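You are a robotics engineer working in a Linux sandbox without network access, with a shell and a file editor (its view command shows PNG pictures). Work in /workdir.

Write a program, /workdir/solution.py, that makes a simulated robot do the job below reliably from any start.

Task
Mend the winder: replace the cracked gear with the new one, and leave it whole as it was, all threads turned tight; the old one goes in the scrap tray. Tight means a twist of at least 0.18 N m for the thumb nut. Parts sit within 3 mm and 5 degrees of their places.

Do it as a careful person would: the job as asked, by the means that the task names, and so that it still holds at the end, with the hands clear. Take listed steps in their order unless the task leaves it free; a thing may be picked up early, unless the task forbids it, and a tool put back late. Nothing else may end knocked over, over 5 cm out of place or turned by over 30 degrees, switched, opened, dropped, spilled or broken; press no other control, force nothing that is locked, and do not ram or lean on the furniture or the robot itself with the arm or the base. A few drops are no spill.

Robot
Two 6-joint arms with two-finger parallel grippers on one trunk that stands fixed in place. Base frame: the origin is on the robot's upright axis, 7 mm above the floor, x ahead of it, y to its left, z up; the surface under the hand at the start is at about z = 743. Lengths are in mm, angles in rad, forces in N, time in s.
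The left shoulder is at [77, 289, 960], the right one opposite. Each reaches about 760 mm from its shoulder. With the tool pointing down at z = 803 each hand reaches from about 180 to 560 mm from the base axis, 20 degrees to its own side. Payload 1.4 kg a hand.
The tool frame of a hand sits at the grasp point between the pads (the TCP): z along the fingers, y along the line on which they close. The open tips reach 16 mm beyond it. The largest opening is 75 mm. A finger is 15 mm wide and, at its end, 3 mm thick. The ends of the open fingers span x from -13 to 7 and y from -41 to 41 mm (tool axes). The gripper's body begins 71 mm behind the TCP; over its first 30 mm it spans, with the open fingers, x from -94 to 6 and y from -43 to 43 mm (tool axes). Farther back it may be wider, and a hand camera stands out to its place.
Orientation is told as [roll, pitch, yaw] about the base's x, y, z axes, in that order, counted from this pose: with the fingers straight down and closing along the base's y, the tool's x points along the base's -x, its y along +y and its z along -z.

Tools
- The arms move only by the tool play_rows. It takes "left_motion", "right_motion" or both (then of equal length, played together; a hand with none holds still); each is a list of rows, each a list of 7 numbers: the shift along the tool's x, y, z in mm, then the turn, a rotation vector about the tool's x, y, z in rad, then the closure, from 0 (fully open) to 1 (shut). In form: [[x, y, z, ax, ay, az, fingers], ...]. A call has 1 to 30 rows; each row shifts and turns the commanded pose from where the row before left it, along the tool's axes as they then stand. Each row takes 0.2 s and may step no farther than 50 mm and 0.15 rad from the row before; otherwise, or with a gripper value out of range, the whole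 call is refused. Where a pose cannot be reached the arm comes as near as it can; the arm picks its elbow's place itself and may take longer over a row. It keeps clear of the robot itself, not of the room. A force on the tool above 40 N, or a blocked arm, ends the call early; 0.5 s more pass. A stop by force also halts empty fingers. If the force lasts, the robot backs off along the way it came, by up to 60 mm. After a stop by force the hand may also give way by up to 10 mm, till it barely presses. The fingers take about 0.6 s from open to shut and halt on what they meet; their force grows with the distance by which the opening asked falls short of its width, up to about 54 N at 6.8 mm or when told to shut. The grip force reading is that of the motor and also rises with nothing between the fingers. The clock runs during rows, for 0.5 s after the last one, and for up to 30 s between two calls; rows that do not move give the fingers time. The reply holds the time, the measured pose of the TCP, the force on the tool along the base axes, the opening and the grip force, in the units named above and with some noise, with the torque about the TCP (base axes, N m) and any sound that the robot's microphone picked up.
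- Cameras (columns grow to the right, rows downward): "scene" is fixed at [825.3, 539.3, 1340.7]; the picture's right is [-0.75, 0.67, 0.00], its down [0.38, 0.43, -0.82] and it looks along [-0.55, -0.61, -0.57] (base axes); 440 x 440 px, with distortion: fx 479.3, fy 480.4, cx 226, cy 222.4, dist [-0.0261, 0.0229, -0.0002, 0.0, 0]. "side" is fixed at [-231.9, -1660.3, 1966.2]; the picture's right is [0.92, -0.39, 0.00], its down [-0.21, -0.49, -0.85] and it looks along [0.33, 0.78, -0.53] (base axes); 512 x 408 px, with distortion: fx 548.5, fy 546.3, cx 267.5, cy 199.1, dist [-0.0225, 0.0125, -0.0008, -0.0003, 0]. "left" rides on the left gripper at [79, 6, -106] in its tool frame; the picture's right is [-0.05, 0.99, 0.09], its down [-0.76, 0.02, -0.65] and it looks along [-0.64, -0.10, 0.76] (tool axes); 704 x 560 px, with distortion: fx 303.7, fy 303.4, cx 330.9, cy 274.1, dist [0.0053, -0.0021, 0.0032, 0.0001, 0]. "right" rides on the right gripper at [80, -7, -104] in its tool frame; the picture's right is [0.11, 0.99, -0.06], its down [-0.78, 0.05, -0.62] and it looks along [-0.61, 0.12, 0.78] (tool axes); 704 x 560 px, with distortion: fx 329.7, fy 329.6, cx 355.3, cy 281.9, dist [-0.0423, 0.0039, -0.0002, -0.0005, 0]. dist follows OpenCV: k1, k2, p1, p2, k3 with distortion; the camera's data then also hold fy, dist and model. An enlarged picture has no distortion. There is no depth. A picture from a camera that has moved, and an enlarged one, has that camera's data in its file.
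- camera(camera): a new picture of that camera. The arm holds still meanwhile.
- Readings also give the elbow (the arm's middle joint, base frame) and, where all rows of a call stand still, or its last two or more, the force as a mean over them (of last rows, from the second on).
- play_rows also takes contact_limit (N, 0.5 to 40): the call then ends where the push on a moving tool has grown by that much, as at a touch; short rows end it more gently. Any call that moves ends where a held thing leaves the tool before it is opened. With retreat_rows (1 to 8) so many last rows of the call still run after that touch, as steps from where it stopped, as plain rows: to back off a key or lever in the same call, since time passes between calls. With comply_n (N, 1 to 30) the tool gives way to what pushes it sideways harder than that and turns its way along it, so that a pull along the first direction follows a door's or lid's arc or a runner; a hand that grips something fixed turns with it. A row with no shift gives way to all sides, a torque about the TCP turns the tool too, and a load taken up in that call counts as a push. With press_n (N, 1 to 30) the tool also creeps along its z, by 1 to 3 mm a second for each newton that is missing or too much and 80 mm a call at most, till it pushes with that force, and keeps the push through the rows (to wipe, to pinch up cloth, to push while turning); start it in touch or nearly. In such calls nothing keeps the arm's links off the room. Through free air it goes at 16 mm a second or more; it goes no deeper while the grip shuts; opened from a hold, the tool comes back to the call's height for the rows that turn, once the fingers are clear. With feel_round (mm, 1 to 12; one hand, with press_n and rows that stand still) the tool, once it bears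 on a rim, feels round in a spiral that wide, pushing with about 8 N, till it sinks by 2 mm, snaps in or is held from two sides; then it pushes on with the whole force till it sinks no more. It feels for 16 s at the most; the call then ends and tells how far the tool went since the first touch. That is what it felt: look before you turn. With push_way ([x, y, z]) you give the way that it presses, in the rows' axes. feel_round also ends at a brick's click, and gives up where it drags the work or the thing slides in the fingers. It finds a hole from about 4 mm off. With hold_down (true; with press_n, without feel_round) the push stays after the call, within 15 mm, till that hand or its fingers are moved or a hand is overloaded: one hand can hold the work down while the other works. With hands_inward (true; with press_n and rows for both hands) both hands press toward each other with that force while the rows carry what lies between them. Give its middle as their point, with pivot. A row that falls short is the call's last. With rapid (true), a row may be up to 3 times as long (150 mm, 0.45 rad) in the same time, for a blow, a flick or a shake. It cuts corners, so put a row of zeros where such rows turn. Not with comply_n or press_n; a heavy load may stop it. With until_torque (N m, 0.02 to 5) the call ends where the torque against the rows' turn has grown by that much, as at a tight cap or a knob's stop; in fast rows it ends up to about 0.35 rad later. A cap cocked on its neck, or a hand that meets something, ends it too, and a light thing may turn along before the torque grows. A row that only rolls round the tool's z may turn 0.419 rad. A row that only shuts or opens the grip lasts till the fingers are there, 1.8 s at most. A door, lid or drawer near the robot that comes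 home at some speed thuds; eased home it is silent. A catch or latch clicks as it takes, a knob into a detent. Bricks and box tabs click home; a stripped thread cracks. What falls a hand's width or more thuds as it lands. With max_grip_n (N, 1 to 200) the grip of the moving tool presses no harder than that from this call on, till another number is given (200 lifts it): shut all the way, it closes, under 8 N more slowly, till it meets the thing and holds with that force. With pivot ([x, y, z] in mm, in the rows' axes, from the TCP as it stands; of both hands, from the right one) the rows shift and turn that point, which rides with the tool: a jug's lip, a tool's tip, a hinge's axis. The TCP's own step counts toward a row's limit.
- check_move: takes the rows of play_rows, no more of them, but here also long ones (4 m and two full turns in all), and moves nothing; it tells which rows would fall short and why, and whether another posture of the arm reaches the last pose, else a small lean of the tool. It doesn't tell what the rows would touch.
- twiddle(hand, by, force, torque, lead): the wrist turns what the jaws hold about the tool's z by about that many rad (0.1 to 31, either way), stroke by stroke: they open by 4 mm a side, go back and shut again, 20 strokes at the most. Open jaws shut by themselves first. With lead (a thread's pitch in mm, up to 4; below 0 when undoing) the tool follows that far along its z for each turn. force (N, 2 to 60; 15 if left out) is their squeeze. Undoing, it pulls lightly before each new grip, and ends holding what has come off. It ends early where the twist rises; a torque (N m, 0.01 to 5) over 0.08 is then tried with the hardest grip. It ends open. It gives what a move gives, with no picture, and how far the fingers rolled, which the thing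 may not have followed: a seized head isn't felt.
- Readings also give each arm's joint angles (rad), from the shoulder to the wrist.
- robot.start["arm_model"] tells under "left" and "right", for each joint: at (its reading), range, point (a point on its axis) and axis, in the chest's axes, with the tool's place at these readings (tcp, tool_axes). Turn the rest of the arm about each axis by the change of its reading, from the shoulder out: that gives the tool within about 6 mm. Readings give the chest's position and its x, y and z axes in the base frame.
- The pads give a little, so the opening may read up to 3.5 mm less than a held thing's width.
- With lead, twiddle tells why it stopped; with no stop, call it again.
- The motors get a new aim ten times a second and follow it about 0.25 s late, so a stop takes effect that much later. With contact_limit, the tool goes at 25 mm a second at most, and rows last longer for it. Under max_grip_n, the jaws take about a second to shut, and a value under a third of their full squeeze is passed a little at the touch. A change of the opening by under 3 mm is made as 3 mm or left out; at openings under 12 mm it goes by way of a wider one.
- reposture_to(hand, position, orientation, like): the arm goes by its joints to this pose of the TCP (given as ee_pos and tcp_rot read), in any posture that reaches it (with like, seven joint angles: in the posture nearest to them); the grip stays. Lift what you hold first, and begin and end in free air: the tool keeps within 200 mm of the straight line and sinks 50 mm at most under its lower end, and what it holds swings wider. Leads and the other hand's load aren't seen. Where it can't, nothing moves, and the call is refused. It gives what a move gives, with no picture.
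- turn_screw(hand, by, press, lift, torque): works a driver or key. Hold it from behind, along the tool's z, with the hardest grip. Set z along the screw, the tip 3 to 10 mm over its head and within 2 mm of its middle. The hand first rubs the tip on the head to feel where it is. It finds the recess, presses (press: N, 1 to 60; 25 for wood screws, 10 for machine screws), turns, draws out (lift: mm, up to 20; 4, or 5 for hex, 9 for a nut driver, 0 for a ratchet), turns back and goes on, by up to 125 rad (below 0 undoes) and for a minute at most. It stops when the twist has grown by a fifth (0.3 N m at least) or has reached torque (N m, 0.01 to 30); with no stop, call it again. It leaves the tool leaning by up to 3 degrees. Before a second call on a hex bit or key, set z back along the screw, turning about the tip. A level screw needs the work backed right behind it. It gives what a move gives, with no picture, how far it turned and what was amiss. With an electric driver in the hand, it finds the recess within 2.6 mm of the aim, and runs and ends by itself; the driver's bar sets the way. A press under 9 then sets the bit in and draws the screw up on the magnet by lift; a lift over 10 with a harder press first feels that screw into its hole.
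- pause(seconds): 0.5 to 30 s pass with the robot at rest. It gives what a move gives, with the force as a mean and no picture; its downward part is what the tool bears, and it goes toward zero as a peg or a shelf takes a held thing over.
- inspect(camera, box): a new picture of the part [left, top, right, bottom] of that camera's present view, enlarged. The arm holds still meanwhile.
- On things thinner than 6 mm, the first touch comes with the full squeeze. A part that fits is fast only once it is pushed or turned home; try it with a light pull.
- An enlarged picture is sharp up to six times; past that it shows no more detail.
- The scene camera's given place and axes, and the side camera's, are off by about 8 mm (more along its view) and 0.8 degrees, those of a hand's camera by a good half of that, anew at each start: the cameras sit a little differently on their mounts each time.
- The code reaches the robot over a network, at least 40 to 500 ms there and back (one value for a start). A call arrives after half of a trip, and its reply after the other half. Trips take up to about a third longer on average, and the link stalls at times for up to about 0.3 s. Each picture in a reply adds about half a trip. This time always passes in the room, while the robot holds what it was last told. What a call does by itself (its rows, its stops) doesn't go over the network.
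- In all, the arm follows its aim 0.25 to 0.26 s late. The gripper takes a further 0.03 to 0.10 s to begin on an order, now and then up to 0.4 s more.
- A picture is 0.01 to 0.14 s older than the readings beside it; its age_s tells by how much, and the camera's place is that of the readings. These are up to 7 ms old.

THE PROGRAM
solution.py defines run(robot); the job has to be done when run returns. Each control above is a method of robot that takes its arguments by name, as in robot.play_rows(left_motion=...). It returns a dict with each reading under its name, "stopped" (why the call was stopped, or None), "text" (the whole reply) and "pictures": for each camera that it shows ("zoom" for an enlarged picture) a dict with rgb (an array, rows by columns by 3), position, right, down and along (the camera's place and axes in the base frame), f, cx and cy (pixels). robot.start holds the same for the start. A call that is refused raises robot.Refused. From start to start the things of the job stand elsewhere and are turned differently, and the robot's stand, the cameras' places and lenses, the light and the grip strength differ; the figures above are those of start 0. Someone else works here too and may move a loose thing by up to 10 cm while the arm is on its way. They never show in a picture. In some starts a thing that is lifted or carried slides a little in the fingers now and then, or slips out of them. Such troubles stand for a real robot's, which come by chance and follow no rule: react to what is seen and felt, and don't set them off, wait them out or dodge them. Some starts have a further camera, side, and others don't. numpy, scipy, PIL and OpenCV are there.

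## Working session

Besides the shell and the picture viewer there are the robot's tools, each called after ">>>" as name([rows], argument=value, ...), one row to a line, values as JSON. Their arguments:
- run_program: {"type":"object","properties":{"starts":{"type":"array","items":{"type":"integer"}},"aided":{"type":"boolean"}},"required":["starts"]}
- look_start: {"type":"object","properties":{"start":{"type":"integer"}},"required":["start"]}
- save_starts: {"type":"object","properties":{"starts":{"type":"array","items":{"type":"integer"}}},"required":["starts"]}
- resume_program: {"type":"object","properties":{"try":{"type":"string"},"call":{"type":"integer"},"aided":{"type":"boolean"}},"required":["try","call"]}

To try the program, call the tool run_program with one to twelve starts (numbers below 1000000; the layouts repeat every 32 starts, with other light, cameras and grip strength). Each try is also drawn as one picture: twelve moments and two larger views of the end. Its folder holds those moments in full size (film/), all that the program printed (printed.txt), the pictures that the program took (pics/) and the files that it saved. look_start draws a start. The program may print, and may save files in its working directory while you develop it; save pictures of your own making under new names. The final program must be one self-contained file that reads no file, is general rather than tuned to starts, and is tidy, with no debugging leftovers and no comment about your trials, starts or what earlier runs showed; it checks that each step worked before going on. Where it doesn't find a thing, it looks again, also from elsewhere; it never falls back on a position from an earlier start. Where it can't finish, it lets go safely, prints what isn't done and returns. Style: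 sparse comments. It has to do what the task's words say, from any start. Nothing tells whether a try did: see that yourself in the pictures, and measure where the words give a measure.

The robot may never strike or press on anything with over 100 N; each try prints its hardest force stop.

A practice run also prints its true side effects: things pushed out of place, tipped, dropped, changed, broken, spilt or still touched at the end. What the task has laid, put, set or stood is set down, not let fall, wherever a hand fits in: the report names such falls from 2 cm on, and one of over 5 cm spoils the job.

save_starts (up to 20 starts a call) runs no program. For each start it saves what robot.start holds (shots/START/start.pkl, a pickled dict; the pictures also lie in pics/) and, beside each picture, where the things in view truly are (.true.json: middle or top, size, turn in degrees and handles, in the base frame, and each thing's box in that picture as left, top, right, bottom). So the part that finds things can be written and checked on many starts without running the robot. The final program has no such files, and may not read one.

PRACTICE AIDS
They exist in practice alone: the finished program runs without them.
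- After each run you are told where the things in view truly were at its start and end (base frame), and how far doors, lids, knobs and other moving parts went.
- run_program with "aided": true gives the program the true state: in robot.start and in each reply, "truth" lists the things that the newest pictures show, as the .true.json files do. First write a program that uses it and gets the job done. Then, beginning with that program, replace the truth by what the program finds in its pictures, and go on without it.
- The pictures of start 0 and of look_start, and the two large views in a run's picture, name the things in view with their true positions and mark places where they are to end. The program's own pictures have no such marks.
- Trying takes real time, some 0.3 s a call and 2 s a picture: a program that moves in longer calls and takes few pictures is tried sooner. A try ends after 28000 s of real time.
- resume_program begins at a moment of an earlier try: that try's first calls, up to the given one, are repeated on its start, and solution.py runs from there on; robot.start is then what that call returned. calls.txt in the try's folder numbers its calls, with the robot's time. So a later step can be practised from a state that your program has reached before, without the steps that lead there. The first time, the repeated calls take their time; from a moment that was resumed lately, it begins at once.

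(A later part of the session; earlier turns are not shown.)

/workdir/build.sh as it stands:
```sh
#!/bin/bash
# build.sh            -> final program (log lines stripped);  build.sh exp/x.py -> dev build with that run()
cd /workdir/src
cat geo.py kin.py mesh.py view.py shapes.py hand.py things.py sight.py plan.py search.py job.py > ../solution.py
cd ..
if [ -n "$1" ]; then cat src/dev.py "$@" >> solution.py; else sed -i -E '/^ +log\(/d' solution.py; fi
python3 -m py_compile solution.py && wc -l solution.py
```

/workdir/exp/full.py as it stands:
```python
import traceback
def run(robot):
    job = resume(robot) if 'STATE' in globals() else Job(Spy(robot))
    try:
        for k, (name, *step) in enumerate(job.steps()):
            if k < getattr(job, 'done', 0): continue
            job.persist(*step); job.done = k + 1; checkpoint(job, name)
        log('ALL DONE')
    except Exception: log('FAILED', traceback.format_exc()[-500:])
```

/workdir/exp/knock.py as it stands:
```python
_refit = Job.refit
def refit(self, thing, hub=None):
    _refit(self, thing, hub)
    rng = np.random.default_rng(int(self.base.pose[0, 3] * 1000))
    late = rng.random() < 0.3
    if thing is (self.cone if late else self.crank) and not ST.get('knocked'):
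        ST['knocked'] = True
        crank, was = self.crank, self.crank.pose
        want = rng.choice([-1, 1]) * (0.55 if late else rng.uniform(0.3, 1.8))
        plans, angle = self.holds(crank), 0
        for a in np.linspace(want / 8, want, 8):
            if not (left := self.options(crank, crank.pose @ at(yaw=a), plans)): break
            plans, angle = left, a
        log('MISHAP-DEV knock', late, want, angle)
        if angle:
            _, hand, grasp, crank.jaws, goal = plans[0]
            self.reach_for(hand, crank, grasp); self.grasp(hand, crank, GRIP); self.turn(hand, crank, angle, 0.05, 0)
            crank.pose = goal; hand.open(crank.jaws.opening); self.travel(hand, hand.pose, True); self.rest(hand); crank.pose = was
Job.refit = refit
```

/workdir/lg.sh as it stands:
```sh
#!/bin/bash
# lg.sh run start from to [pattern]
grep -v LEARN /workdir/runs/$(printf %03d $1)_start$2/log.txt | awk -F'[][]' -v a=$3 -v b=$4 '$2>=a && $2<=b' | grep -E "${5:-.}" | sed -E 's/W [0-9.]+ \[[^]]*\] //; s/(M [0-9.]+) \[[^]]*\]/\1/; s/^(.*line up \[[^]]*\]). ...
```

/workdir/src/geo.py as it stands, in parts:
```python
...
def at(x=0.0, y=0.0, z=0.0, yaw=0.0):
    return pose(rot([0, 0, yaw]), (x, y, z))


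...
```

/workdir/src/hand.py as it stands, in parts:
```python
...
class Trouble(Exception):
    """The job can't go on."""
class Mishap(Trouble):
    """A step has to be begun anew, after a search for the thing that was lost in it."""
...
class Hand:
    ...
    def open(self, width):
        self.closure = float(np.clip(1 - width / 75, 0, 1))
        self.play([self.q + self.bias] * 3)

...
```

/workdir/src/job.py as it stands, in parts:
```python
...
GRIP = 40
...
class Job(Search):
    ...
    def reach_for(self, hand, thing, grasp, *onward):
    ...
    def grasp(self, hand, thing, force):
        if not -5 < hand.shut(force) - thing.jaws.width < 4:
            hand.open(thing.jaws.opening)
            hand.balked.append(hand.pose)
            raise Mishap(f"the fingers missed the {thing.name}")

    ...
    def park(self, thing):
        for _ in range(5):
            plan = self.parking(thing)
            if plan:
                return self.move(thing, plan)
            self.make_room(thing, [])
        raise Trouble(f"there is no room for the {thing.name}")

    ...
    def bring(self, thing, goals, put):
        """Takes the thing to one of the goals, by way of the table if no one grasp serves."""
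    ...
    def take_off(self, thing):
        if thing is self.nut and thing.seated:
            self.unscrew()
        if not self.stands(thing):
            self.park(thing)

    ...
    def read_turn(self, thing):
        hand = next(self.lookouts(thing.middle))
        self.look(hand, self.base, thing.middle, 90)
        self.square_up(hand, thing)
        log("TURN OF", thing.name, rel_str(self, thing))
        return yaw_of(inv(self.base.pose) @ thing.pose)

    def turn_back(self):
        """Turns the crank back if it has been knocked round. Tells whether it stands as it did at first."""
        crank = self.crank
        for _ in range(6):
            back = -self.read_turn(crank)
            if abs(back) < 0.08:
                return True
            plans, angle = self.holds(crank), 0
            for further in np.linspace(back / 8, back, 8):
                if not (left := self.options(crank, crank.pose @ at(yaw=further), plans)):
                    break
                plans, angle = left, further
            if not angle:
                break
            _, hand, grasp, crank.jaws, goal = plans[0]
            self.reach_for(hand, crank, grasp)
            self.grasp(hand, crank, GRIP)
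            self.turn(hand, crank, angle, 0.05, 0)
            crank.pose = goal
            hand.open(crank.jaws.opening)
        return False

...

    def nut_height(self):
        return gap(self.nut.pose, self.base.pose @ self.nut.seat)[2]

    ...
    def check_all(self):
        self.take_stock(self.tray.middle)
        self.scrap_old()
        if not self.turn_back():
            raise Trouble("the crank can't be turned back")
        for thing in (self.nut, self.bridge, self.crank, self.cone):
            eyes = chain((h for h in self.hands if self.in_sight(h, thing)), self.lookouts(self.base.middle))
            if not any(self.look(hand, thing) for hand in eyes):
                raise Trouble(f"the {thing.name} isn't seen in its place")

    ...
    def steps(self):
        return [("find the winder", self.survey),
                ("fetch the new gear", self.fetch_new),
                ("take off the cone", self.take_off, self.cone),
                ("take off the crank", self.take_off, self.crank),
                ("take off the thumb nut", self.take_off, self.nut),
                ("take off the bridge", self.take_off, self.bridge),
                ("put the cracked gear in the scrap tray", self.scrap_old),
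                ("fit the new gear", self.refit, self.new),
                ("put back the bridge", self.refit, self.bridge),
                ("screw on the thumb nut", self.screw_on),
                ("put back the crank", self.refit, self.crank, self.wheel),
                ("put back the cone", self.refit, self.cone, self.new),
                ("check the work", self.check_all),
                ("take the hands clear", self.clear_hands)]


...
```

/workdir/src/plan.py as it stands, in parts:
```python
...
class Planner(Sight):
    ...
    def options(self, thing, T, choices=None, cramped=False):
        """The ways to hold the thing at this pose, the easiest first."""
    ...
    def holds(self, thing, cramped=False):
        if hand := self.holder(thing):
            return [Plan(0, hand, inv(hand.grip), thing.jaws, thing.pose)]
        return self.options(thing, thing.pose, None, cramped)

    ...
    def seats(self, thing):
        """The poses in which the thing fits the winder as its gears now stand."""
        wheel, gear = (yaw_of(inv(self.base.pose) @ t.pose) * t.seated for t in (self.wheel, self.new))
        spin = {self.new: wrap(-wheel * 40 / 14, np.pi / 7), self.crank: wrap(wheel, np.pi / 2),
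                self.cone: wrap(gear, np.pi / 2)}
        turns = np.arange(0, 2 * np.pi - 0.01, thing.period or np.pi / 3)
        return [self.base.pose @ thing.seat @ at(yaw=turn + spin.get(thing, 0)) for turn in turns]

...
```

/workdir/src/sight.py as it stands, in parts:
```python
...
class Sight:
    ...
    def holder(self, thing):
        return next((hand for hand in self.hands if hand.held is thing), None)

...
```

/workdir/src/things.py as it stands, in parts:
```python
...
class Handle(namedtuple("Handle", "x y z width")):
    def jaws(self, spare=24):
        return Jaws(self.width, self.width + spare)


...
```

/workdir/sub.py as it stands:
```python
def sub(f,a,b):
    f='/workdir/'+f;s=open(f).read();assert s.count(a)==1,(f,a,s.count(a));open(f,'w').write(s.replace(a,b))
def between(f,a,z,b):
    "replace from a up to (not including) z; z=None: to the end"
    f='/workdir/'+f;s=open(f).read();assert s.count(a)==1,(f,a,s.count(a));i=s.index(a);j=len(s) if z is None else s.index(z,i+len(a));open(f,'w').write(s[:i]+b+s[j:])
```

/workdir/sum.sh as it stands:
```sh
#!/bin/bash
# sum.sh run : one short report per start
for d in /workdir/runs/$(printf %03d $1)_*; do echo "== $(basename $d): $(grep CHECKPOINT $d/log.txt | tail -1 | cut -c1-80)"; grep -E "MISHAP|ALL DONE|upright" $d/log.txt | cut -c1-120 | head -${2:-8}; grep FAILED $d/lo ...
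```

```bash
cd /workdir && cat > /tmp/e.py <<'EOF'
from sub import *
between('src/job.py', '    def turn_back(self):', '    def nut_height(self):', '''    def turn_back(self, crank):
        """Turns the crank back if it has been knocked round, in as many goes as the hand needs."""
        for _ in range(6):
            back = -self.read_turn(crank)
            if abs(back) < 0.07:
                return
            plans, angle, play = self.holds(crank), 0, 0.06 * np.sign(back)
            for further in np.linspace(back / 8, back, 8):
                if not (left := self.options(crank, crank.pose @ at(yaw=further), plans)):
                    break
                plans, angle = left, further
            if not angle:
                return
            _, hand, grasp, crank.jaws, goal = plans[0]
            self.reach_for(hand, crank, grasp)
            self.grasp(hand, crank, GRIP)
            for turn in (angle + play, -play):
                self.turn(hand, crank, turn, 0.04, 0)
            crank.pose = goal
            hand.open(crank.jaws.opening)

    def refit(self, thing, hub=None):
        if hub:
            if self.holder(thing):
                self.park(thing)
            self.read_turn(hub)
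        self.bring(thing, self.seats(thing), self.fit)

    def refit_cone(self):
        """The cone goes on with the gears standing as at first; it comes off again if they turn meanwhile."""
        self.take_off(self.cone)
        self.turn_back(self.crank)
        self.refit(self.cone, self.new)
        if abs(self.read_turn(self.crank)) > 0.085:
            raise Mishap("the crank is turned out of its place")

''')
sub('src/job.py', '''        if not self.turn_back():
            raise Trouble("the crank can't be turned back")
''', '')
sub('src/job.py', '''("put back the cone", self.refit, self.cone, self.new),''', '''("put back the cone", self.refit_cone),''')
sub('exp/knock.py', 'late = rng.random() < 0.3', 'late = rng.random() < 0.5')
EOF
./py /tmp/e.py && ./build.sh exp/knock.py exp/full.py
```

```text
2186 solution.py
```

>>> run_program(starts=[28,58,59,60,86,87,89,92,93,94], aided=true)

```text
start 28: the program ran to its end; ended at 2040 s after 816 calls; force stops 0; side effects: none; picture: runs/040_start28/film.png
truly, at the start (base frame, mm): wool winder base middle [425.0, 144.0, 799.0], turned -34.0 degrees; large gear middle [403.0, 159.0, 790.0], turned -34.0 degrees; new gear middle [606.0, 2.0, 770.0], turned -73.0 degrees; gear bridge middle [425.0, 144.0, 791.0], turned -34.0 degrees; crank middle [403.0, 159.0, 816.0], turned -34.0 degrees; winding cone middle [471.0, 113.0, 840.0], turned -34.0 degrees; thumb nut middle [341.0, 201.0, 805.0], turned -34.0 degrees; cracked gear middle [472.0, 115.0, 790.0], turned -34.0 degrees; scrap tray top [231.0, 245.0, 758.0], turned -20.0 degrees; scrap tray middle [231.0, 245.0, 768.0], turned -20.0 degrees; bobbin middle [397.0, 472.0, 764.0], turned -31.0 degrees; empty bobbin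 middle [356.0, 497.0, 764.0], turned -31.0 degrees; fabric swatch middle [211.0, 504.0, 754.0], its own corners [[131.0, 455.0, 754.0], [209.0, 414.0, 754.0], [289.0, 552.0, 754.0], [210.0, 593.0, 754.0]], 100% lying open; empty bobbin middle [315.0, 522.0, 764.0], turned -31.0 degrees; bobbin tray middle [367.0, 515.0, 760.0], turned -31.0 degrees; leaflet middle [572.0, 284.0, 887.0], turned -31.0 degrees
truly, at the end (base frame, mm): wool winder base middle [424.0, 144.0, 799.0], turned -35.0 degrees; large gear middle [402.0, 159.0, 790.0], turned -37.0 degrees; new gear middle [469.0, 112.0, 790.0], turned -33.0 degrees; gear bridge middle [424.0, 144.0, 791.0], turned -35.0 degrees; crank middle [402.0, 159.0, 816.0], turned -36.0 degrees; winding cone middle [469.0, 112.0, 840.0], turned 145.0 degrees; thumb nut middle [341.0, 202.0, 805.0], turned 75.0 degrees; cracked gear middle [247.0, 247.0, 774.0], turned -65.0 degrees; scrap tray top [231.0, 245.0, 758.0], turned -20.0 degrees; empty bobbin middle [356.0, 497.0, 764.0], turned -31.0 degrees; empty bobbin middle [315.0, 522.0, 764.0], turned -31.0 degrees; scrap tray middle [231.0, 245.0, 768.0], turned -20.0 degrees; bobbin middle [397.0, 472.0, 764.0], turned -31.0 degrees; fabric swatch middle [211.0, 504.0, 754.0], its own corners [[131.0, 455.0, 754.0], [209.0, 414.0, 754.0], [289.0, 552.0, 754.0], [210.0, 593.0, 754.0]], 100% lying open; bobbin tray middle [367.0, 515.0, 760.0], turned -31.0 degrees; bobbin middle [378.0, 533.0, 764.0], turned -31.0 degrees
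truly, parts that move: stitch length dial turns from 0 (shut) to 200 (open) degrees: 100 at the start, 100 to 100 on the way, 100 at the end; needle position dial turns from 0 (shut) to 48 (open) degrees: 24 at the start, 24 to 24 on the way, 24 at the end; stitch width dial turns from 0 (shut) to 88 (open) degrees: 0 at the start, 0 to 0 on the way, 0 at the end; thread tension dial turns from 0 (shut) to 110 (open) degrees: 41.1 at the start, 41.1 to 41.1 on the way, 41.1 at the end; bobbin cover slides from 0 (shut) to 32 (open) mm: 0 at the start, 0 to 0 on the way, 0 at the end; needle bar slides from 0 (shut) to 26 (open) mm: 0 at the start, 0 to 0 on the way, 0 at the end

start 58: the program ran to its end; ended at 1731 s after 676 calls; force stops 0; side effects: none; picture: runs/040_start58/film.png
truly, at the start (base frame, mm): wool winder base middle [446.0, -108.0, 805.0], turned -35.0 degrees; large gear middle [424.0, -92.0, 796.0], turned -35.0 degrees; new gear middle [625.0, -210.0, 776.0], turned -35.0 degrees; gear bridge middle [446.0, -108.0, 796.0], turned -35.0 degrees; crank middle [424.0, -92.0, 821.0], turned -35.0 degrees; winding cone middle [491.0, -139.0, 845.0], turned -35.0 degrees; thumb nut middle [362.0, -49.0, 810.0], turned -35.0 degrees; cracked gear middle [493.0, -136.0, 796.0], turned -35.0 degrees; scrap tray top [298.0, 163.0, 763.0], turned -46.0 degrees; scrap tray middle [298.0, 163.0, 773.0], turned -46.0 degrees; leaflet middle [612.0, 44.0, 892.0], turned -53.0 degrees; thread take-up lever middle [635.0, 205.0, 1031.0], slid to 0.0 (shut 0.0, open 34.0); bobbin middle [519.0, 284.0, 769.0], turned -53.0 degrees; thread tension dial middle [676.0, 178.0, 1029.0], turned to 41.1 degrees (shut 0.0, open 110.0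); empty bobbin middle [491.0, 323.0, 769.0], turned -53.0 degrees; fabric swatch middle [359.0, 383.0, 760.0], its own corners [[266.0, 369.0, 760.0], [323.0, 301.0, 760.0], [449.0, 399.0, 760.0], [391.0, 466.0, 760.0]], 100% lying open
truly, at the end (base frame, mm): wool winder base middle [446.0, -107.0, 805.0], turned -35.0 degrees; large gear middle [424.0, -92.0, 796.0], turned -35.0 degrees; new gear middle [491.0, -139.0, 796.0], turned -35.0 degrees; gear bridge middle [446.0, -108.0, 796.0], turned -35.0 degrees; crank middle [290.0, 35.0, 771.0], turned 133.0 degrees; winding cone middle [387.0, 93.0, 803.0], turned -5.0 degrees; thumb nut middle [363.0, -48.0, 810.0], turned 101.0 degrees; cracked gear middle [300.0, 162.0, 780.0], turned 0.0 degrees; scrap tray top [298.0, 163.0, 763.0], turned -46.0 degrees; scrap tray middle [298.0, 163.0, 773.0], turned -46.0 degrees; leaflet middle [612.0, 44.0, 892.0], turned -53.0 degrees; bobbin middle [519.0, 284.0, 769.0], turned -53.0 degrees; fabric swatch middle [359.0, 383.0, 760.0], its own corners [[266.0, 369.0, 760.0], [323.0, 301.0, 760.0], [449.0, 399.0, 760.0], [391.0, 466.0, 760.0]], 100% lying open; empty bobbin middle [491.0, 323.0, 769.0], turned -53.0 degrees; empty bobbin middle [462.0, 361.0, 769.0], turned -53.0 degrees; bobbin tray middle [508.0, 335.0, 765.0], turned -53.0 degrees
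truly, parts that move: thread take-up lever slides from 0 (shut) to 34 (open) mm: 0 at the start, 0 to 0 on the way, 0 at the end; thread tension dial turns from 0 (shut) to 110 (open) degrees: 41.1 at the start, 41.1 to 41.1 on the way, 41.1 at the end

start 59: the program ran to its end; ended at 1501 s after 667 calls; force stops 0; side effects: none; picture: runs/040_start59/film.png
truly, at the start (base frame, mm): wool winder base middle [455.0, -22.0, 794.0], turned -95.0 degrees; large gear middle [457.0, 5.0, 785.0], turned -95.0 degrees; new gear middle [543.0, -242.0, 765.0], turned -83.0 degrees; gear bridge middle [455.0, -22.0, 785.0], turned -95.0 degrees; crank middle [457.0, 5.0, 810.0], turned -95.0 degrees; winding cone middle [450.0, -77.0, 834.0], turned -95.0 degrees; thumb nut middle [464.0, 79.0, 799.0], turned -95.0 degrees; cracked gear middle [453.0, -77.0, 785.0], turned -95.0 degrees; scrap tray top [524.0, 225.0, 752.0], turned -135.0 degrees; scrap tray middle [524.0, 225.0, 762.0], turned -135.0 degrees; leaflet middle [701.0, -56.0, 881.0], turned -90.0 degrees; felt pen middle [609.0, -361.0, 754.0], turned -34.0 degrees
truly, at the end (base frame, mm): wool winder base middle [454.0, -22.0, 794.0], turned -95.0 degrees; large gear middle [457.0, 6.0, 785.0], turned -94.0 degrees; new gear middle [450.0, -76.0, 785.0], turned -94.0 degrees; gear bridge middle [454.0, -21.0, 785.0], turned -95.0 degrees; crank middle [457.0, 6.0, 810.0], turned -93.0 degrees; winding cone middle [450.0, -76.0, 834.0], turned -94.0 degrees; thumb nut middle [464.0, 80.0, 799.0], turned 25.0 degrees; cracked gear middle [525.0, 226.0, 769.0], turned -45.0 degrees; scrap tray top [524.0, 225.0, 752.0], turned -135.0 degrees; pen cap middle [575.0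, -411.0, 755.0], turned -34.0 degrees; scrap tray middle [524.0, 225.0, 762.0], turned -135.0 degrees; felt pen middle [609.0, -361.0, 754.0], turned -34.0 degrees
truly, parts that move: thread take-up lever slides from 0 (shut) to 34 (open) mm: 0 at the start, 0 to 0 on the way, 0 at the end; stitch length dial turns from 0 (shut) to 200 (open) degrees: 100 at the start, 100 to 100 on the way, 100 at the end; thread tension dial turns from 0 (shut) to 110 (open) degrees: 41.1 at the start, 41.1 to 41.1 on the way, 41.1 at the end; needle position dial turns from 0 (shut) to 48 (open) degrees: 24 at the start, 24 to 24 on the way, 24 at the end; power switch slides from 0 (shut) to 9 (open) mm: -0 at the start, -0 to -0 on the way, -0 at the end; sewing pedal turns from 0 (shut) to 12 (open) degrees: -0 at the start, -0 to -0 on the way, -0 at the end

start 60: the program ran to its end; ended at 1532 s after 688 calls; force stops 0; side effects: none; picture: runs/040_start60/film.png
truly, at the start (base frame, mm): wool winder base middle [425.0, 144.0, 797.0], turned -34.0 degrees; large gear middle [403.0, 159.0, 788.0], turned -34.0 degrees; new gear middle [606.0, 2.0, 768.0], turned -73.0 degrees; gear bridge middle [425.0, 144.0, 789.0], turned -34.0 degrees; crank middle [403.0, 159.0, 814.0], turned -34.0 degrees; winding cone middle [471.0, 113.0, 838.0], turned -34.0 degrees; thumb nut middle [341.0, 201.0, 803.0], turned -34.0 degrees; cracked gear middle [472.0, 115.0, 788.0], turned -34.0 degrees; scrap tray top [231.0, 245.0, 756.0], turned -20.0 degrees; scrap tray middle [231.0, 245.0, 766.0], turned -20.0 degrees; thread take-up lever middle [534.0, 442.0, 1024.0], slid to 0.0 (shut 0.0, open 34.0); leaflet middle [572.0, 284.0, 885.0], turned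 -31.0 degrees; thread tension dial middle [582.0, 432.0, 1022.0], turned to 41.1 degrees (shut 0.0, open 110.0); bobbin middle [397.0, 472.0, 762.0], turned -31.0 degrees; empty bobbin middle [356.0, 497.0, 762.0], turned -31.0 degrees; empty bobbin middle [315.0, 522.0, 762.0], turned -31.0 degrees
truly, at the end (base frame, mm): wool winder base middle [425.0, 144.0, 797.0], turned -35.0 degrees; large gear middle [403.0, 160.0, 788.0], turned -35.0 degrees; new gear middle [470.0, 112.0, 788.0], turned -35.0 degrees; gear bridge middle [425.0, 144.0, 789.0], turned -35.0 degrees; crank middle [403.0, 160.0, 814.0], turned -35.0 degrees; winding cone middle [470.0, 112.0, 838.0], turned -35.0 degrees; thumb nut middle [342.0, 202.0, 803.0], turned 114.0 degrees; cracked gear middle [250.0, 250.0, 772.0], turned -65.0 degrees; scrap tray top [231.0, 245.0, 756.0], turned -20.0 degrees; scrap tray middle [231.0, 245.0, 766.0], turned -20.0 degrees; empty bobbin middle [315.0, 522.0, 762.0], turned -31.0 degrees; fabric swatch middle [211.0, 504.0, 752.0], its own corners [[131.0, 455.0, 752.0], [209.0, 414.0, 752.0], [289.0, 552.0, 752.0], [210.0, 593.0, 752.0]], 100% lying open; bobbin tray middle [367.0, 515.0, 758.0], turned -31.0 degrees; bobbin middle [337.0, 558.0, 762.0], turned -31.0 degrees; thread tension dial middle [582.0, 432.0, 1022.0], turned to 41.1 degrees (shut 0.0, open 110.0); fabric swatch middle [100.0, 571.0, 753.0], its own corners [[13.0, 536.0, 753.0], [84.0, 483.0, 754.0], [184.0, 607.0, 753.0], [114.0, 659.0, 753.0]], 100% lying open
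truly, parts that move: thread take-up lever slides from 0 (shut) to 34 (open) mm: 0 at the start, 0 to 0 on the way, 0 at the end; thread tension dial turns from 0 (shut) to 110 (open) degrees: 41.1 at the start, 41.1 to 41.1 on the way, 41.1 at the end; reverse lever slides from 0 (shut) to 20 (open) mm: -0 at the start, -0 to -0 on the way, -0 at the end; stitch selector dial turns from 0 (shut) to 180 (open) degrees: 60 at the start, 60 to 60 on the way, 60 at the end; stitch length dial turns from 0 (shut) to 200 (open) degrees: 100 at the start, 100 to 100 on the way, 100 at the end; needle position dial turns from 0 (shut) to 48 (open) degrees: 24 at the start, 24 to 24 on the way, 24 at the end

start 86: the program ran to its end; ended at 1529 s after 662 calls; force stops 0; side effects: none; picture: runs/040_start86/film.png
truly, at the start (base frame, mm): wool winder base middle [485.0, -77.0, 792.0], turned -55.0 degrees; large gear middle [469.0, -55.0, 783.0], turned -55.0 degrees; new gear middle [651.0, -258.0, 763.0], turned -43.0 degrees; gear bridge middle [485.0, -77.0, 783.0], turned -55.0 degrees; crank middle [469.0, -56.0, 808.0], turned -55.0 degrees; winding cone middle [516.0, -122.0, 832.0], turned -55.0 degrees; thumb nut middle [425.0, 6.0, 797.0], turned -55.0 degrees; cracked gear middle [519.0, -120.0, 783.0], turned -55.0 degrees; scrap tray top [323.0, 138.0, 750.0], turned -42.0 degrees; scrap tray middle [323.0, 138.0, 760.0], turned -42.0 degrees; fabric swatch middle [438.0, 342.0, 747.0], its own corners [[345.0, 329.0, 747.0], [400.0, 260.0, 747.0], [528.0, 355.0, 747.0], [472.0, 424.0, 747.0]], 100% lying open; leaflet middle [683.0, -3.0, 879.0], turned -55.0 degrees; empty bobbin middle [568.0, 278.0, 756.0], turned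 -55.0 degrees
truly, at the end (base frame, mm): wool winder base middle [484.0, -77.0, 792.0], turned -55.0 degrees; large gear middle [468.0, -54.0, 783.0], turned -54.0 degrees; new gear middle [516.0, -121.0, 783.0], turned -53.0 degrees; gear bridge middle [484.0, -76.0, 783.0], turned -54.0 degrees; crank middle [468.0, -54.0, 809.0], turned -54.0 degrees; winding cone middle [516.0, -121.0, 832.0], turned -55.0 degrees; thumb nut middle [425.0, 6.0, 797.0], turned 73.0 degrees; cracked gear middle [323.0, 140.0, 767.0], turned 3.0 degrees; scrap tray top [323.0, 138.0, 750.0], turned -42.0 degrees; fabric swatch middle [363.0, 447.0, 748.0], its own corners [[269.0, 449.0, 747.0], [313.0, 373.0, 749.0], [454.0, 447.0, 747.0], [410.0, 522.0, 747.0]], 100% lying open; fabric swatch middle [438.0, 342.0, 747.0], its own corners [[345.0, 329.0, 747.0], [400.0, 260.0, 747.0], [528.0, 355.0, 747.0], [472.0, 424.0, 747.0]], 100% lying open; tailor chalk middle [482.0, 489.0, 750.0], turned 68.0 degrees; scrap tray middle [323.0, 138.0, 760.0], turned -42.0 degrees; thimble middle [519.0, 425.0, 757.0], turned -108.0 degrees; tailor chalk middle [372.0, 628.0, 750.0], turned -69.0 degrees; empty bobbin middle [541.0, 317.0, 756.0], turned -55.0 degrees
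truly, parts that move: bobbin cover slides from 0 (shut) to 32 (open) mm: 0 at the start, 0 to 0 on the way, 0 at the end; reverse lever slides from 0 (shut) to 20 (open) mm: -0 at the start, -0 to -0 on the way, -0 at the end; stitch selector dial turns from 0 (shut) to 180 (open) degrees: 60 at the start, 60 to 60 on the way, 60 at the end; thread tension dial turns from 0 (shut) to 110 (open) degrees: 41.1 at the start, 41.1 to 41.1 on the way, 41.1 at the end

start 87: the program ran to its end; ended at 1676 s after 739 calls; force stops 0; side effects: none; picture: runs/040_start87/film.png
truly, at the start (base frame, mm): wool winder base middle [402.0, -47.0, 787.0], turned -49.0 degrees; large gear middle [385.0, -26.0, 778.0], turned -49.0 degrees; new gear middle [536.0, -154.0, 758.0], turned -54.0 degrees; gear bridge middle [402.0, -47.0, 778.0], turned -49.0 degrees; crank middle [384.0, -26.0, 803.0], turned -49.0 degrees; winding cone middle [439.0, -88.0, 827.0], turned -49.0 degrees; thumb nut middle [335.0, 30.0, 792.0], turned -49.0 degrees; cracked gear middle [441.0, -86.0, 778.0], turned -49.0 degrees; scrap tray top [274.0, 170.0, 745.0], turned -58.0 degrees; scrap tray middle [274.0, 170.0, 755.0], turned -58.0 degrees; thread take-up lever middle [600.0, 283.0, 1013.0], slid to 0.0 (shut 0.0, open 34.0); leaflet middle [593.0, 121.0, 874.0], turned -48.0 degrees; bobbin middle [478.0, 351.0, 751.0], turned -48.0 degrees; thread tension dial middle [644.0, 261.0, 1011.0], turned to 41.1 degrees (shut 0.0, open 110.0); empty bobbin middle [445.0, 386.0, 751.0], turned -48.0 degrees; empty bobbin middle [413.0, 422.0, 751.0], turned -48.0 degrees
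truly, at the end (base frame, mm): wool winder base middle [402.0, -46.0, 787.0], turned -49.0 degrees; large gear middle [385.0, -25.0, 778.0], turned -50.0 degrees; new gear middle [439.0, -87.0, 778.0], turned -50.0 degrees; gear bridge middle [402.0, -46.0, 778.0], turned -49.0 degrees; crank middle [385.0, -25.0, 803.0], turned -50.0 degrees; winding cone middle [439.0, -87.0, 827.0], turned -50.0 degrees; thumb nut middle [336.0, 31.0, 792.0], turned 70.0 degrees; cracked gear middle [275.0, 171.0, 762.0], turned -13.0 degrees; scrap tray top [274.0, 170.0, 745.0], turned -58.0 degrees; fabric swatch middle [308.0, 433.0, 742.0], its own corners [[217.0, 410.0, 742.0], [281.0, 348.0, 742.0], [396.0, 458.0, 742.0], [332.0, 519.0, 742.0]], 100% lying open; empty bobbin middle [413.0, 422.0, 751.0], turned -48.0 degrees; empty bobbin middle [445.0, 386.0, 751.0], turned -48.0 degrees; fabric swatch middle [221.0, 529.0, 743.0], its own corners [[127.0, 519.0, 742.0], [181.0, 449.0, 743.0], [311.0, 540.0, 742.0], [259.0, 609.0, 742.0]], 100% lying open; bobbin middle [444.0, 450.0, 751.0], turned -48.0 degrees; bobbin tray middle [461.0, 400.0, 747.0], turned -48.0 degrees; bobbin middle [476.0, 414.0, 751.0], turned -48.0 degrees
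truly, parts that move: thread take-up lever slides from 0 (shut) to 34 (open) mm: 0 at the start, 0 to 0 on the way, 0 at the end; thread tension dial turns from 0 (shut) to 110 (open) degrees: 41.1 at the start, 41.1 to 41.1 on the way, 41.1 at the end; stitch selector dial turns from 0 (shut) to 180 (open) degrees: 60 at the start, 60 to 60 on the way, 60 at the end; stitch length dial turns from 0 (shut) to 200 (open) degrees: 100 at the start, 100 to 100 on the way, 100 at the end; needle position dial turns from 0 (shut) to 48 (open) degrees: 24 at the start, 24 to 24 on the way, 24 at the end

start 89: the program ran to its end; ended at 1669 s after 756 calls; force stops 0; side effects: none; picture: runs/040_start89/film.png
truly, at the start (base frame, mm): wool winder base middle [511.0, -138.0, 804.0], turned -61.0 degrees; large gear middle [498.0, -115.0, 795.0], turned -61.0 degrees; new gear middle [677.0, -308.0, 775.0], turned -34.0 degrees; gear bridge middle [511.0, -138.0, 796.0], turned -61.0 degrees; crank middle [497.0, -115.0, 821.0], turned -61.0 degrees; winding cone middle [538.0, -186.0, 845.0], turned -61.0 degrees; thumb nut middle [461.0, -49.0, 810.0], turned -61.0 degrees; cracked gear middle [541.0, -184.0, 795.0], turned -61.0 degrees; scrap tray top [383.0, 78.0, 763.0], turned -32.0 degrees; scrap tray middle [383.0, 78.0, 773.0], turned -32.0 degrees; fabric swatch middle [462.0, 299.0, 759.0], its own corners [[369.0, 285.0, 759.0], [425.0, 217.0, 759.0], [552.0, 314.0, 759.0], [495.0, 382.0, 759.0]], 100% lying open; fabric swatch middle [385.0, 403.0, 760.0], its own corners [[291.0, 404.0, 760.0], [337.0, 328.0, 761.0], [476.0, 405.0, 759.0], [431.0, 479.0, 759.0]], 100% lying open; empty bobbin middle [565.0, 276.0, 769.0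], turned -54.0 degrees; empty bobbin middle [593.0, 237.0, 769.0], turned -54.0 degrees
truly, at the end (base frame, mm): wool winder base middle [511.0, -138.0, 804.0], turned -60.0 degrees; large gear middle [497.0, -114.0, 795.0], turned -62.0 degrees; new gear middle [538.0, -185.0, 795.0], turned -60.0 degrees; gear bridge middle [511.0, -137.0, 796.0], turned -61.0 degrees; crank middle [497.0, -113.0, 821.0], turned -62.0 degrees; winding cone middle [538.0, -185.0, 845.0], turned -60.0 degrees; thumb nut middle [460.0, -49.0, 810.0], turned 71.0 degrees; cracked gear middle [386.0, 76.0, 779.0], turned -32.0 degrees; scrap tray top [383.0, 78.0, 763.0], turned -32.0 degrees; fabric swatch middle [385.0, 403.0, 760.0], its own corners [[291.0, 404.0, 760.0], [337.0, 328.0, 761.0], [476.0, 405.0, 759.0], [431.0, 479.0, 759.0]], 100% lying open; fabric swatch middle [462.0, 299.0, 759.0], its own corners [[369.0, 285.0, 759.0], [425.0, 217.0, 759.0], [552.0, 314.0, 759.0], [495.0, 382.0, 759.0]], 100% lying open; ruler middle [357.0, 592.0, 760.0], turned 47.0 degrees; thimble middle [527.0, 383.0, 769.0], turned -74.0 degrees; tailor chalk middle [513.0, 521.0, 762.0], turned 24.0 degrees; tailor chalk middle [475.0, 590.0, 762.0], turned -33.0 degrees; empty bobbin middle [565.0, 276.0, 769.0], turned -54.0 degrees
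truly, parts that move: stitch selector dial turns from 0 (shut) to 180 (open) degrees: 60 at the start, 60 to 60 on the way, 60 at the end

start 92: the program ran to its end; ended at 238 s after 133 calls; force stops 0; side effects: none; picture: runs/040_start92/film.png
truly, at the start (base frame, mm): wool winder base middle [425.0, 144.0, 796.0], turned -35.0 degrees; large gear middle [403.0, 159.0, 787.0], turned -35.0 degrees; new gear middle [606.0, 2.0, 767.0], turned -73.0 degrees; gear bridge middle [425.0, 144.0, 787.0], turned -35.0 degrees; crank middle [403.0, 159.0, 812.0], turned -35.0 degrees; winding cone middle [471.0, 112.0, 836.0], turned -35.0 degrees; thumb nut middle [341.0, 201.0, 801.0], turned -35.0 degrees; cracked gear middle [472.0, 115.0, 787.0], turned -35.0 degrees; scrap tray top [231.0, 245.0, 754.0], turned -20.0 degrees; scrap tray middle [231.0, 245.0, 764.0], turned -20.0 degrees; thread take-up lever middle [534.0, 441.0, 1022.0], slid to 0.0 (shut 0.0, open 34.0); leaflet middle [572.0, 284.0, 883.0], turned -31.0 degrees; bobbin middle [397.0, 472.0, 760.0], turned -31.0 degrees; thread tension dial middle [582.0, 432.0, 1020.0], turned to 41.1 degrees (shut 0.0, open 110.0); empty bobbin middle [356.0, 497.0, 760.0], turned -31.0 degrees; empty bobbin middle [315.0, 522.0, 760.0], turned -31.0 degrees
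truly, at the end (base frame, mm): wool winder base middle [425.0, 144.0, 796.0], turned -35.0 degrees; large gear middle [403.0, 159.0, 787.0], turned -35.0 degrees; new gear middle [606.0, 2.0, 767.0], turned -73.0 degrees; gear bridge middle [425.0, 144.0, 787.0], turned -35.0 degrees; crank middle [403.0, 159.0, 812.0], turned -35.0 degrees; winding cone middle [471.0, 112.0, 836.0], turned -35.0 degrees; thumb nut middle [341.0, 201.0, 801.0], turned -35.0 degrees; cracked gear middle [472.0, 115.0, 787.0], turned -35.0 degrees; scrap tray top [231.0, 245.0, 754.0], turned -20.0 degrees; empty bobbin middle [356.0, 497.0, 760.0], turned -31.0 degrees; thread take-up lever middle [534.0, 441.0, 1022.0], slid to 0.0 (shut 0.0, open 34.0); empty bobbin middle [315.0, 522.0, 760.0], turned -31.0 degrees; bobbin middle [397.0, 472.0, 760.0], turned -31.0 degrees; bobbin middle [378.0, 533.0, 760.0], turned -31.0 degrees; bobbin tray middle [368.0, 515.0, 756.0], turned -31.0 degrees; bobbin middle [337.0, 558.0, 760.0], turned -31.0 degrees
truly, parts that move: thread take-up lever slides from 0 (shut) to 34 (open) mm: 0 at the start, 0 to 0 on the way, 0 at the end; thread tension dial turns from 0 (shut) to 110 (open) degrees: 41.1 at the start, 41.1 to 41.1 on the way, 41.1 at the end; bobbin cover slides from 0 (shut) to 32 (open) mm: 0 at the start, 0 to 0 on the way, 0 at the end; stitch selector dial turns from 0 (shut) to 180 (open) degrees: 60 at the start, 60 to 60 on the way, 60 at the end; stitch length dial turns from 0 (shut) to 200 (open) degrees: 100 at the start, 100 to 100 on the way, 100 at the end; needle position dial turns from 0 (shut) to 48 (open) degrees: 24 at the start, 24 to 24 on the way, 24 at the end; stitch width dial turns from 0 (shut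) to 88 (open) degrees: 0 at the start, 0 to 0 on the way, 0 at the end; needle bar slides from 0 (shut) to 26 (open) mm: 0 at the start, 0 to 0 on the way, 0 at the end

start 93: the program ran to its end; ended at 1947 s after 762 calls; force stops 0; side effects: none; picture: runs/040_start93/film.png
truly, at the start (base frame, mm): wool winder base middle [522.0, -19.0, 796.0], turned -73.0 degrees; large gear middle [514.0, 7.0, 787.0], turned -73.0 degrees; new gear middle [589.0, -171.0, 767.0], turned -71.0 degrees; gear bridge middle [522.0, -19.0, 787.0], turned -73.0 degrees; crank middle [514.0, 7.0, 812.0], turned -73.0 degrees; winding cone middle [538.0, -71.0, 836.0], turned -73.0 degrees; thumb nut middle [492.0, 78.0, 801.0], turned -73.0 degrees; cracked gear middle [541.0, -70.0, 787.0], turned -73.0 degrees; scrap tray top [524.0, 304.0, 754.0], turned -79.0 degrees; scrap tray middle [524.0, 304.0, 764.0], turned -79.0 degrees
truly, at the end (base frame, mm): wool winder base middle [521.0, -18.0, 796.0], turned -73.0 degrees; large gear middle [514.0, 8.0, 787.0], turned -72.0 degrees; new gear middle [538.0, -70.0, 787.0], turned -73.0 degrees; gear bridge middle [521.0, -18.0, 787.0], turned -73.0 degrees; crank middle [514.0, 8.0, 813.0], turned -73.0 degrees; winding cone middle [538.0, -70.0, 836.0], turned -73.0 degrees; thumb nut middle [491.0, 79.0, 801.0], turned 60.0 degrees; cracked gear middle [525.0, 305.0, 771.0], turned -34.0 degrees; scrap tray top [524.0, 304.0, 754.0], turned -79.0 degrees; scrap tray middle [524.0, 304.0, 764.0], turned -79.0 degrees; fabric swatch middle [655.0, 461.0, 751.0], its own corners [[564.0, 485.0, 751.0], [589.0, 401.0, 751.0], [743.0, 439.0, 751.0], [718.0, 524.0, 751.0]], 100% lying open
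truly, parts that move: sewing pedal turns from 0 (shut) to 12 (open) degrees: -0 at the start, -0 to -0 on the way, -0 at the end; needle position dial turns from 0 (shut) to 48 (open) degrees: 24 at the start, 24 to 24 on the way, 24 at the end; thread tension dial turns from 0 (shut) to 110 (open) degrees: 41.1 at the start, 41.1 to 41.1 on the way, 41.1 at the end; power switch slides from 0 (shut) to 9 (open) mm: -0 at the start, -0 to -0 on the way, -0 at the end

start 94: the program ran to its end; ended at 1419 s after 624 calls; force stops 0; side effects: none; picture: runs/040_start94/film.png
truly, at the start (base frame, mm): wool winder base middle [383.0, -125.0, 788.0], turned -60.0 degrees; large gear middle [370.0, -101.0, 779.0], turned -60.0 degrees; new gear middle [493.0, -337.0, 759.0], turned -66.0 degrees; gear bridge middle [383.0, -125.0, 779.0], turned -60.0 degrees; crank middle [370.0, -102.0, 804.0], turned -60.0 degrees; winding cone middle [410.0, -173.0, 828.0], turned -60.0 degrees; thumb nut middle [333.0, -36.0, 793.0], turned -60.0 degrees; cracked gear middle [413.0, -171.0, 779.0], turned -60.0 degrees; scrap tray top [286.0, 138.0, 746.0], turned -75.0 degrees; scrap tray middle [286.0, 138.0, 756.0], turned -75.0 degrees; leaflet middle [577.0, -18.0, 875.0], turned -59.0 degrees; bobbin middle [509.0, 230.0, 752.0], turned -59.0 degrees; thread tension dial middle [654.0, 109.0, 1012.0], turned to 41.1 degrees (shut 0.0, open 110.0); empty bobbin middle [484.0, 271.0, 752.0], turned -59.0 degrees; fabric swatch middle [359.0, 344.0, 743.0], its own corners [[265.0, 339.0, 743.0], [315.0, 266.0, 743.0], [450.0, 351.0, 743.0], [400.0, 423.0, 743.0]], 100% lying open; empty bobbin middle [459.0, 312.0, 752.0], turned -59.0 degrees
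truly, at the end (base frame, mm): wool winder base middle [383.0, -124.0, 788.0], turned -61.0 degrees; large gear middle [370.0, -101.0, 779.0], turned -62.0 degrees; new gear middle [410.0, -172.0, 779.0], turned -62.0 degrees; gear bridge middle [383.0, -124.0, 779.0], turned -61.0 degrees; crank middle [370.0, -100.0, 805.0], turned -62.0 degrees; winding cone middle [409.0, -172.0, 828.0], turned -62.0 degrees; thumb nut middle [333.0, -35.0, 793.0], turned 51.0 degrees; cracked gear middle [287.0, 139.0, 763.0], turned -30.0 degrees; scrap tray top [286.0, 138.0, 746.0], turned -75.0 degrees; fabric swatch middle [292.0, 455.0, 744.0], its own corners [[198.0, 464.0, 743.0], [237.0, 384.0, 745.0], [383.0, 448.0, 743.0], [345.0, 526.0, 743.0]], 100% lying open; fabric swatch middle [359.0, 344.0, 743.0], its own corners [[265.0, 339.0, 743.0], [315.0, 266.0, 743.0], [450.0, 351.0, 743.0], [400.0, 423.0, 743.0]], 100% lying open; empty bobbin middle [459.0, 312.0, 752.0], turned -59.0 degrees; tailor chalk middle [383.0, 568.0, 746.0], turned -8.0 degrees; bobbin middle [495.0, 334.0, 752.0], turned -59.0 degrees; empty bobbin middle [484.0, 271.0, 752.0], turned -59.0 degrees; scrap tray middle [286.0, 138.0, 756.0], turned -75.0 degrees
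truly, parts that move: thread tension dial turns from 0 (shut) to 110 (open) degrees: 41.1 at the start, 41.1 to 41.1 on the way, 41.1 at the end; stitch length dial turns from 0 (shut) to 200 (open) degrees: 100 at the start, 100 to 100 on the way, 100 at the end; sewing pedal turns from 0 (shut) to 12 (open) degrees: -0 at the start, -0 to -0 on the way, -0 at the end
```

```bash
cd /workdir; ./sum.sh 40 12; ./lg.sh 40 92 0 140 | head -70
```

```text
== 040_start28: [816] CHECKPOINT take the hands clear 2216 2039.5
[289] MISHAP the bridge slipped from the fingers
[296] upright 0.11488241286585076 (np.float64(4.942156062059701e-08), np.float64(0.4999999999999999))
[703] MISHAP-DEV knock True -0.55 -0.55
[725] MISHAP the crank is turned out of its place
[816] ALL DONE
== 040_start58: [592] CHECKPOINT screw on the thumb nut 1554 1400.8
[392] MISHAP the thumb nut isn't seen
[410] MISHAP the thumb nut isn't seen
[428] MISHAP the thumb nut isn't seen
[612] MISHAP the crank isn't seen
[661] upright 1.9071387168727436 None
[668] upright 1.9071387168727436 None
[676] FAILED File "solution.py", line 2184, in run job.persist(*step); job.done = k + 1; checkpoint(job, name) ~~~~~~~~~
, in make_room raise Trouble(f"there is no room to move the {thing.name}") <run_path>.Trouble: there is no room to move the crank
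== 040_start59: [667] CHECKPOINT take the hands clear 1731 1501.1
[577] MISHAP-DEV knock False -0.6440865992808371 -0.6440865992808371
[667] ALL DONE
== 040_start60: [688] CHECKPOINT take the hands clear 1772 1532.2
[561] MISHAP-DEV knock False -0.9843075802484609 -0.9843075802484609
[621] MISHAP the cone slid in the fingers
[688] ALL DONE
== 040_start86: [662] CHECKPOINT take the hands clear 1713 1529.2
[572] MISHAP-DEV knock False 0.5352917775185249 0.5352917775185249
[662] ALL DONE
== 040_start87: [739] CHECKPOINT take the hands clear 1838 1675.9
[494] MISHAP the crank isn't seen
[532] MISHAP the fingers don't get round the crank
[624] MISHAP-DEV knock True 0.55 0.55
[641] MISHAP the crank is turned out of its place
[739] ALL DONE
== 040_start89: [756] CHECKPOINT take the hands clear 1881 1669.4
[642] MISHAP-DEV knock True 0.55 0.1375
[664] MISHAP the crank is turned out of its place
[756] ALL DONE
== 040_start92: [60] CHECKPOINT find the winder 171 113.6
ution.py", line 1471, in find raise Trouble(f"the {thing.name} can't be found") <run_path>.Trouble: the scrap tray can't be found
== 040_start93: [762] CHECKPOINT take the hands clear 2020 1946.8
[628] MISHAP-DEV knock True 0.55 0.4125
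[649] MISHAP the crank is turned out of its place
[762] ALL DONE
== 040_start94: [624] CHECKPOINT take the hands clear 1635 1418.8
[542] MISHAP-DEV knock False 0.9957284047114945 0.9957284047114945
[624] ALL DONE
[8] LOOK left winder True [0. 0. 0.] y0.0 t0.0 TRUE [425 144 750] y-35 t0
[9] LOOK left winder True [0. 0. 0.] y0.0 t0.0 TRUE [425 144 750] y-35 t0
[11] LOOK right winder True [0. 0. 0.] y0.0 t0.0 TRUE [425 144 750] y-35 t0
[20] LOOK left winder True [0. 0. 0.] y0.0 t0.0 TRUE [425 144 750] y-35 t0
[22] REC scrap tray False [-140. 31. 0.] M 0.25 71
[25] recognise scrap tray 0.0 True [-218. -26.1 2.9] y-165.5 t0.9 TRUE [-217 -29 0] y15 t0
[25] REC scrap tray False [-184. -16. -0.] M 0.00 76
[27] recognise scrap tray 0.0 True [-217.9 -26.1 2.9] y-165.5 t0.9 TRUE [-217 -29 0] y15 t0
[27] REC scrap tray False [-251. 42. -0.] M 0.00 78
[29] REC scrap tray False [-239. 253. -0.] M 0.09 83
[30] REC scrap tray False [-238. 309. -0.] M 0.07 86
[32] REC new gear False [-101. 74. 0.] M 0.05 92
[33] REC new gear False [-212. 162. 0.] M 0.09 92
[34] REC new gear False [-218. 240. 0.] M 0.15 93
[36] REC new gear False [-282. 249. -0.] M 0.13 98
[37] REC new gear False [-328. 201. -0.] M 0.09 99
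[45] LOOK right winder True [0. 0. 0.] y0.0 t0.0 TRUE [425 144 750] y-35 t0
[48] REC scrap tray False [245. -8. -0.] M 0.09 124
[49] REC new gear False [119. -120. 0.] M 0.03 126
[50] REC new gear False [190. -117. -0.] M 0.09 127
[52] recognise new gear 0.56 True [228.1 -12.3 2.1] y64.5 t0.4 TRUE [230 -13 0] y-38 t0
[53] square [0.23 0.11 0.12 0.53 0.11 0.09 0.19]
[53] REC new gear True [280. -2. -0.] M 0.56 131
[55] LOOK right winder True [0. 0. 0.] y0.0 t0.0 TRUE [425 144 750] y-35 t0
[59] LOOK left winder True [0. 0. 0.] y0.0 t0.0 TRUE [425 144 750] y-35 t0
[60] CHECKPOINT find the winder 171 113.6
[62] LOOK left winder True [0. 0. 0.] y0.0 t0.0 TRUE [425 144 750] y-35 t0
[64] REC scrap tray False [103. 128. -0.] M 0.04 183
[65] REC scrap tray False [190. 178. -0.] M 0.10 187
[66] REC scrap tray False [127. 257. -0.] M 0.07 190
[67] REC scrap tray False [177. 291. 0.] M 0.07 195
[69] LOOK left winder True [0. 0. 0.] y0.0 t0.0 TRUE [425 144 750] y-35 t0
[73] recognise scrap tray 0.0 True [-217.7 -27.5 3. ] y-165.6 t0.9 TRUE [-217 -29 0] y15 t0
[73] REC scrap tray False [-176. -6. -0.] M 0.00 207
[75] REC scrap tray False [-290. 68. -0.] M 0.05 212
[77] recognise scrap tray 0.35 False [-235.4 264.3 -7.3] y-177.0 t2.6 TRUE [-217 -29 0] y15 t0
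[77] REC scrap tray False [-235. 250. -0.] M 0.35 215
[79] recognise scrap tray 0.34 False [-235.5 264.5 -7.4] y-177.0 t2.6 TRUE [-217 -29 0] y15 t0
[79] REC scrap tray False [-229. 314. -0.] M 0.34 218
[81] recognise scrap tray 0.35 False [-270.3 262.1 -6.6] y-176.9 t2.7 TRUE [-217 -29 0] y15 t0
[81] REC scrap tray False [-325. 226. 0.] M 0.35 221
[83] LOOK left winder True [0. 0. 0.] y0.0 t0.0 TRUE [425 144 750] y-35 t0
[86] LOOK left winder True [0. 0. 0.] y0.0 t0.0 TRUE [425 144 750] y-35 t0
[90] recognise scrap tray 0.0 True [-217.8 -26.8 3.2] y-165.6 t0.7 TRUE [-217 -29 0] y15 t0
[90] REC scrap tray False [-142. -24. 0.] M 0.00 237
[92] recognise scrap tray 0.0 True [-217.8 -26.8 3.2] y-165.6 t1.0 TRUE [-217 -29 0] y15 t0
[92] REC scrap tray False [-197. 35. -0.] M 0.00 239
[94] REC scrap tray False [-310. 28. -0.] M 0.08 243
[95] REC scrap tray False [-273. 233. -0.] M 0.35 245
[96] REC scrap tray False [-363. 126. 0.] M 0.11 247
[98] LOOK left winder True [0. 0. 0.] y0.0 t0.0 TRUE [425 144 750] y-35 t0
[100] REC scrap tray False [176. 134. -0.] M 0.07 254
[101] REC scrap tray False [227. 170. -0.] M 0.08 256
[103] LOOK left winder True [0. 0. 0.] y0.0 t0.0 TRUE [425 144 750] y-35 t0
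[105] REC scrap tray False [-142. 30. 0.] M 0.09 267
[108] recognise scrap tray 0.0 True [-218.2 -26.3 3.1] y-165.5 t0.7 TRUE [-217 -29 0] y15 t0
[108] REC scrap tray False [-185. -30. -0.] M 0.00 275
[109] REC scrap tray False [-242. 86. 0.] M 0.04 279
[113] recognise scrap tray 0.0 True [-217.8 -26.8 3.1] y-165.7 t0.7 TRUE [-217 -29 0] y15 t0
[113] REC scrap tray False [-272. -66. -0.] M 0.00 287
[115] REC scrap tray False [-209. 285. -0.] M 0.07 292
[117] LOOK left winder True [0. 0. 0.] y0.0 t0.0 TRUE [425 144 750] y-35 t0
[119] REC scrap tray False [123. 137. -0.] M 0.18 300
[120] REC scrap tray False [146. 239. -0.] M 0.12 302
[121] REC scrap tray False [220. 168. -0.] M 0.11 304
[122] REC scrap tray False [182. 290. 0.] M 0.20 306
[124] LOOK left winder True [0. 0. 0.] y0.0 t0.0 TRUE [425 144 750] y-35 t0
[128] recognise scrap tray 0.0 True [-217.8 -27.3 3.1] y-165.9 t0.8 TRUE [-217 -29 0] y15 t0
[128] REC scrap tray False [-172. 1. -0.] M 0.00 317
[131] recognise scrap tray 0.03 False [-254.1 264.8 -4.8] y-177.7 t1.7
```

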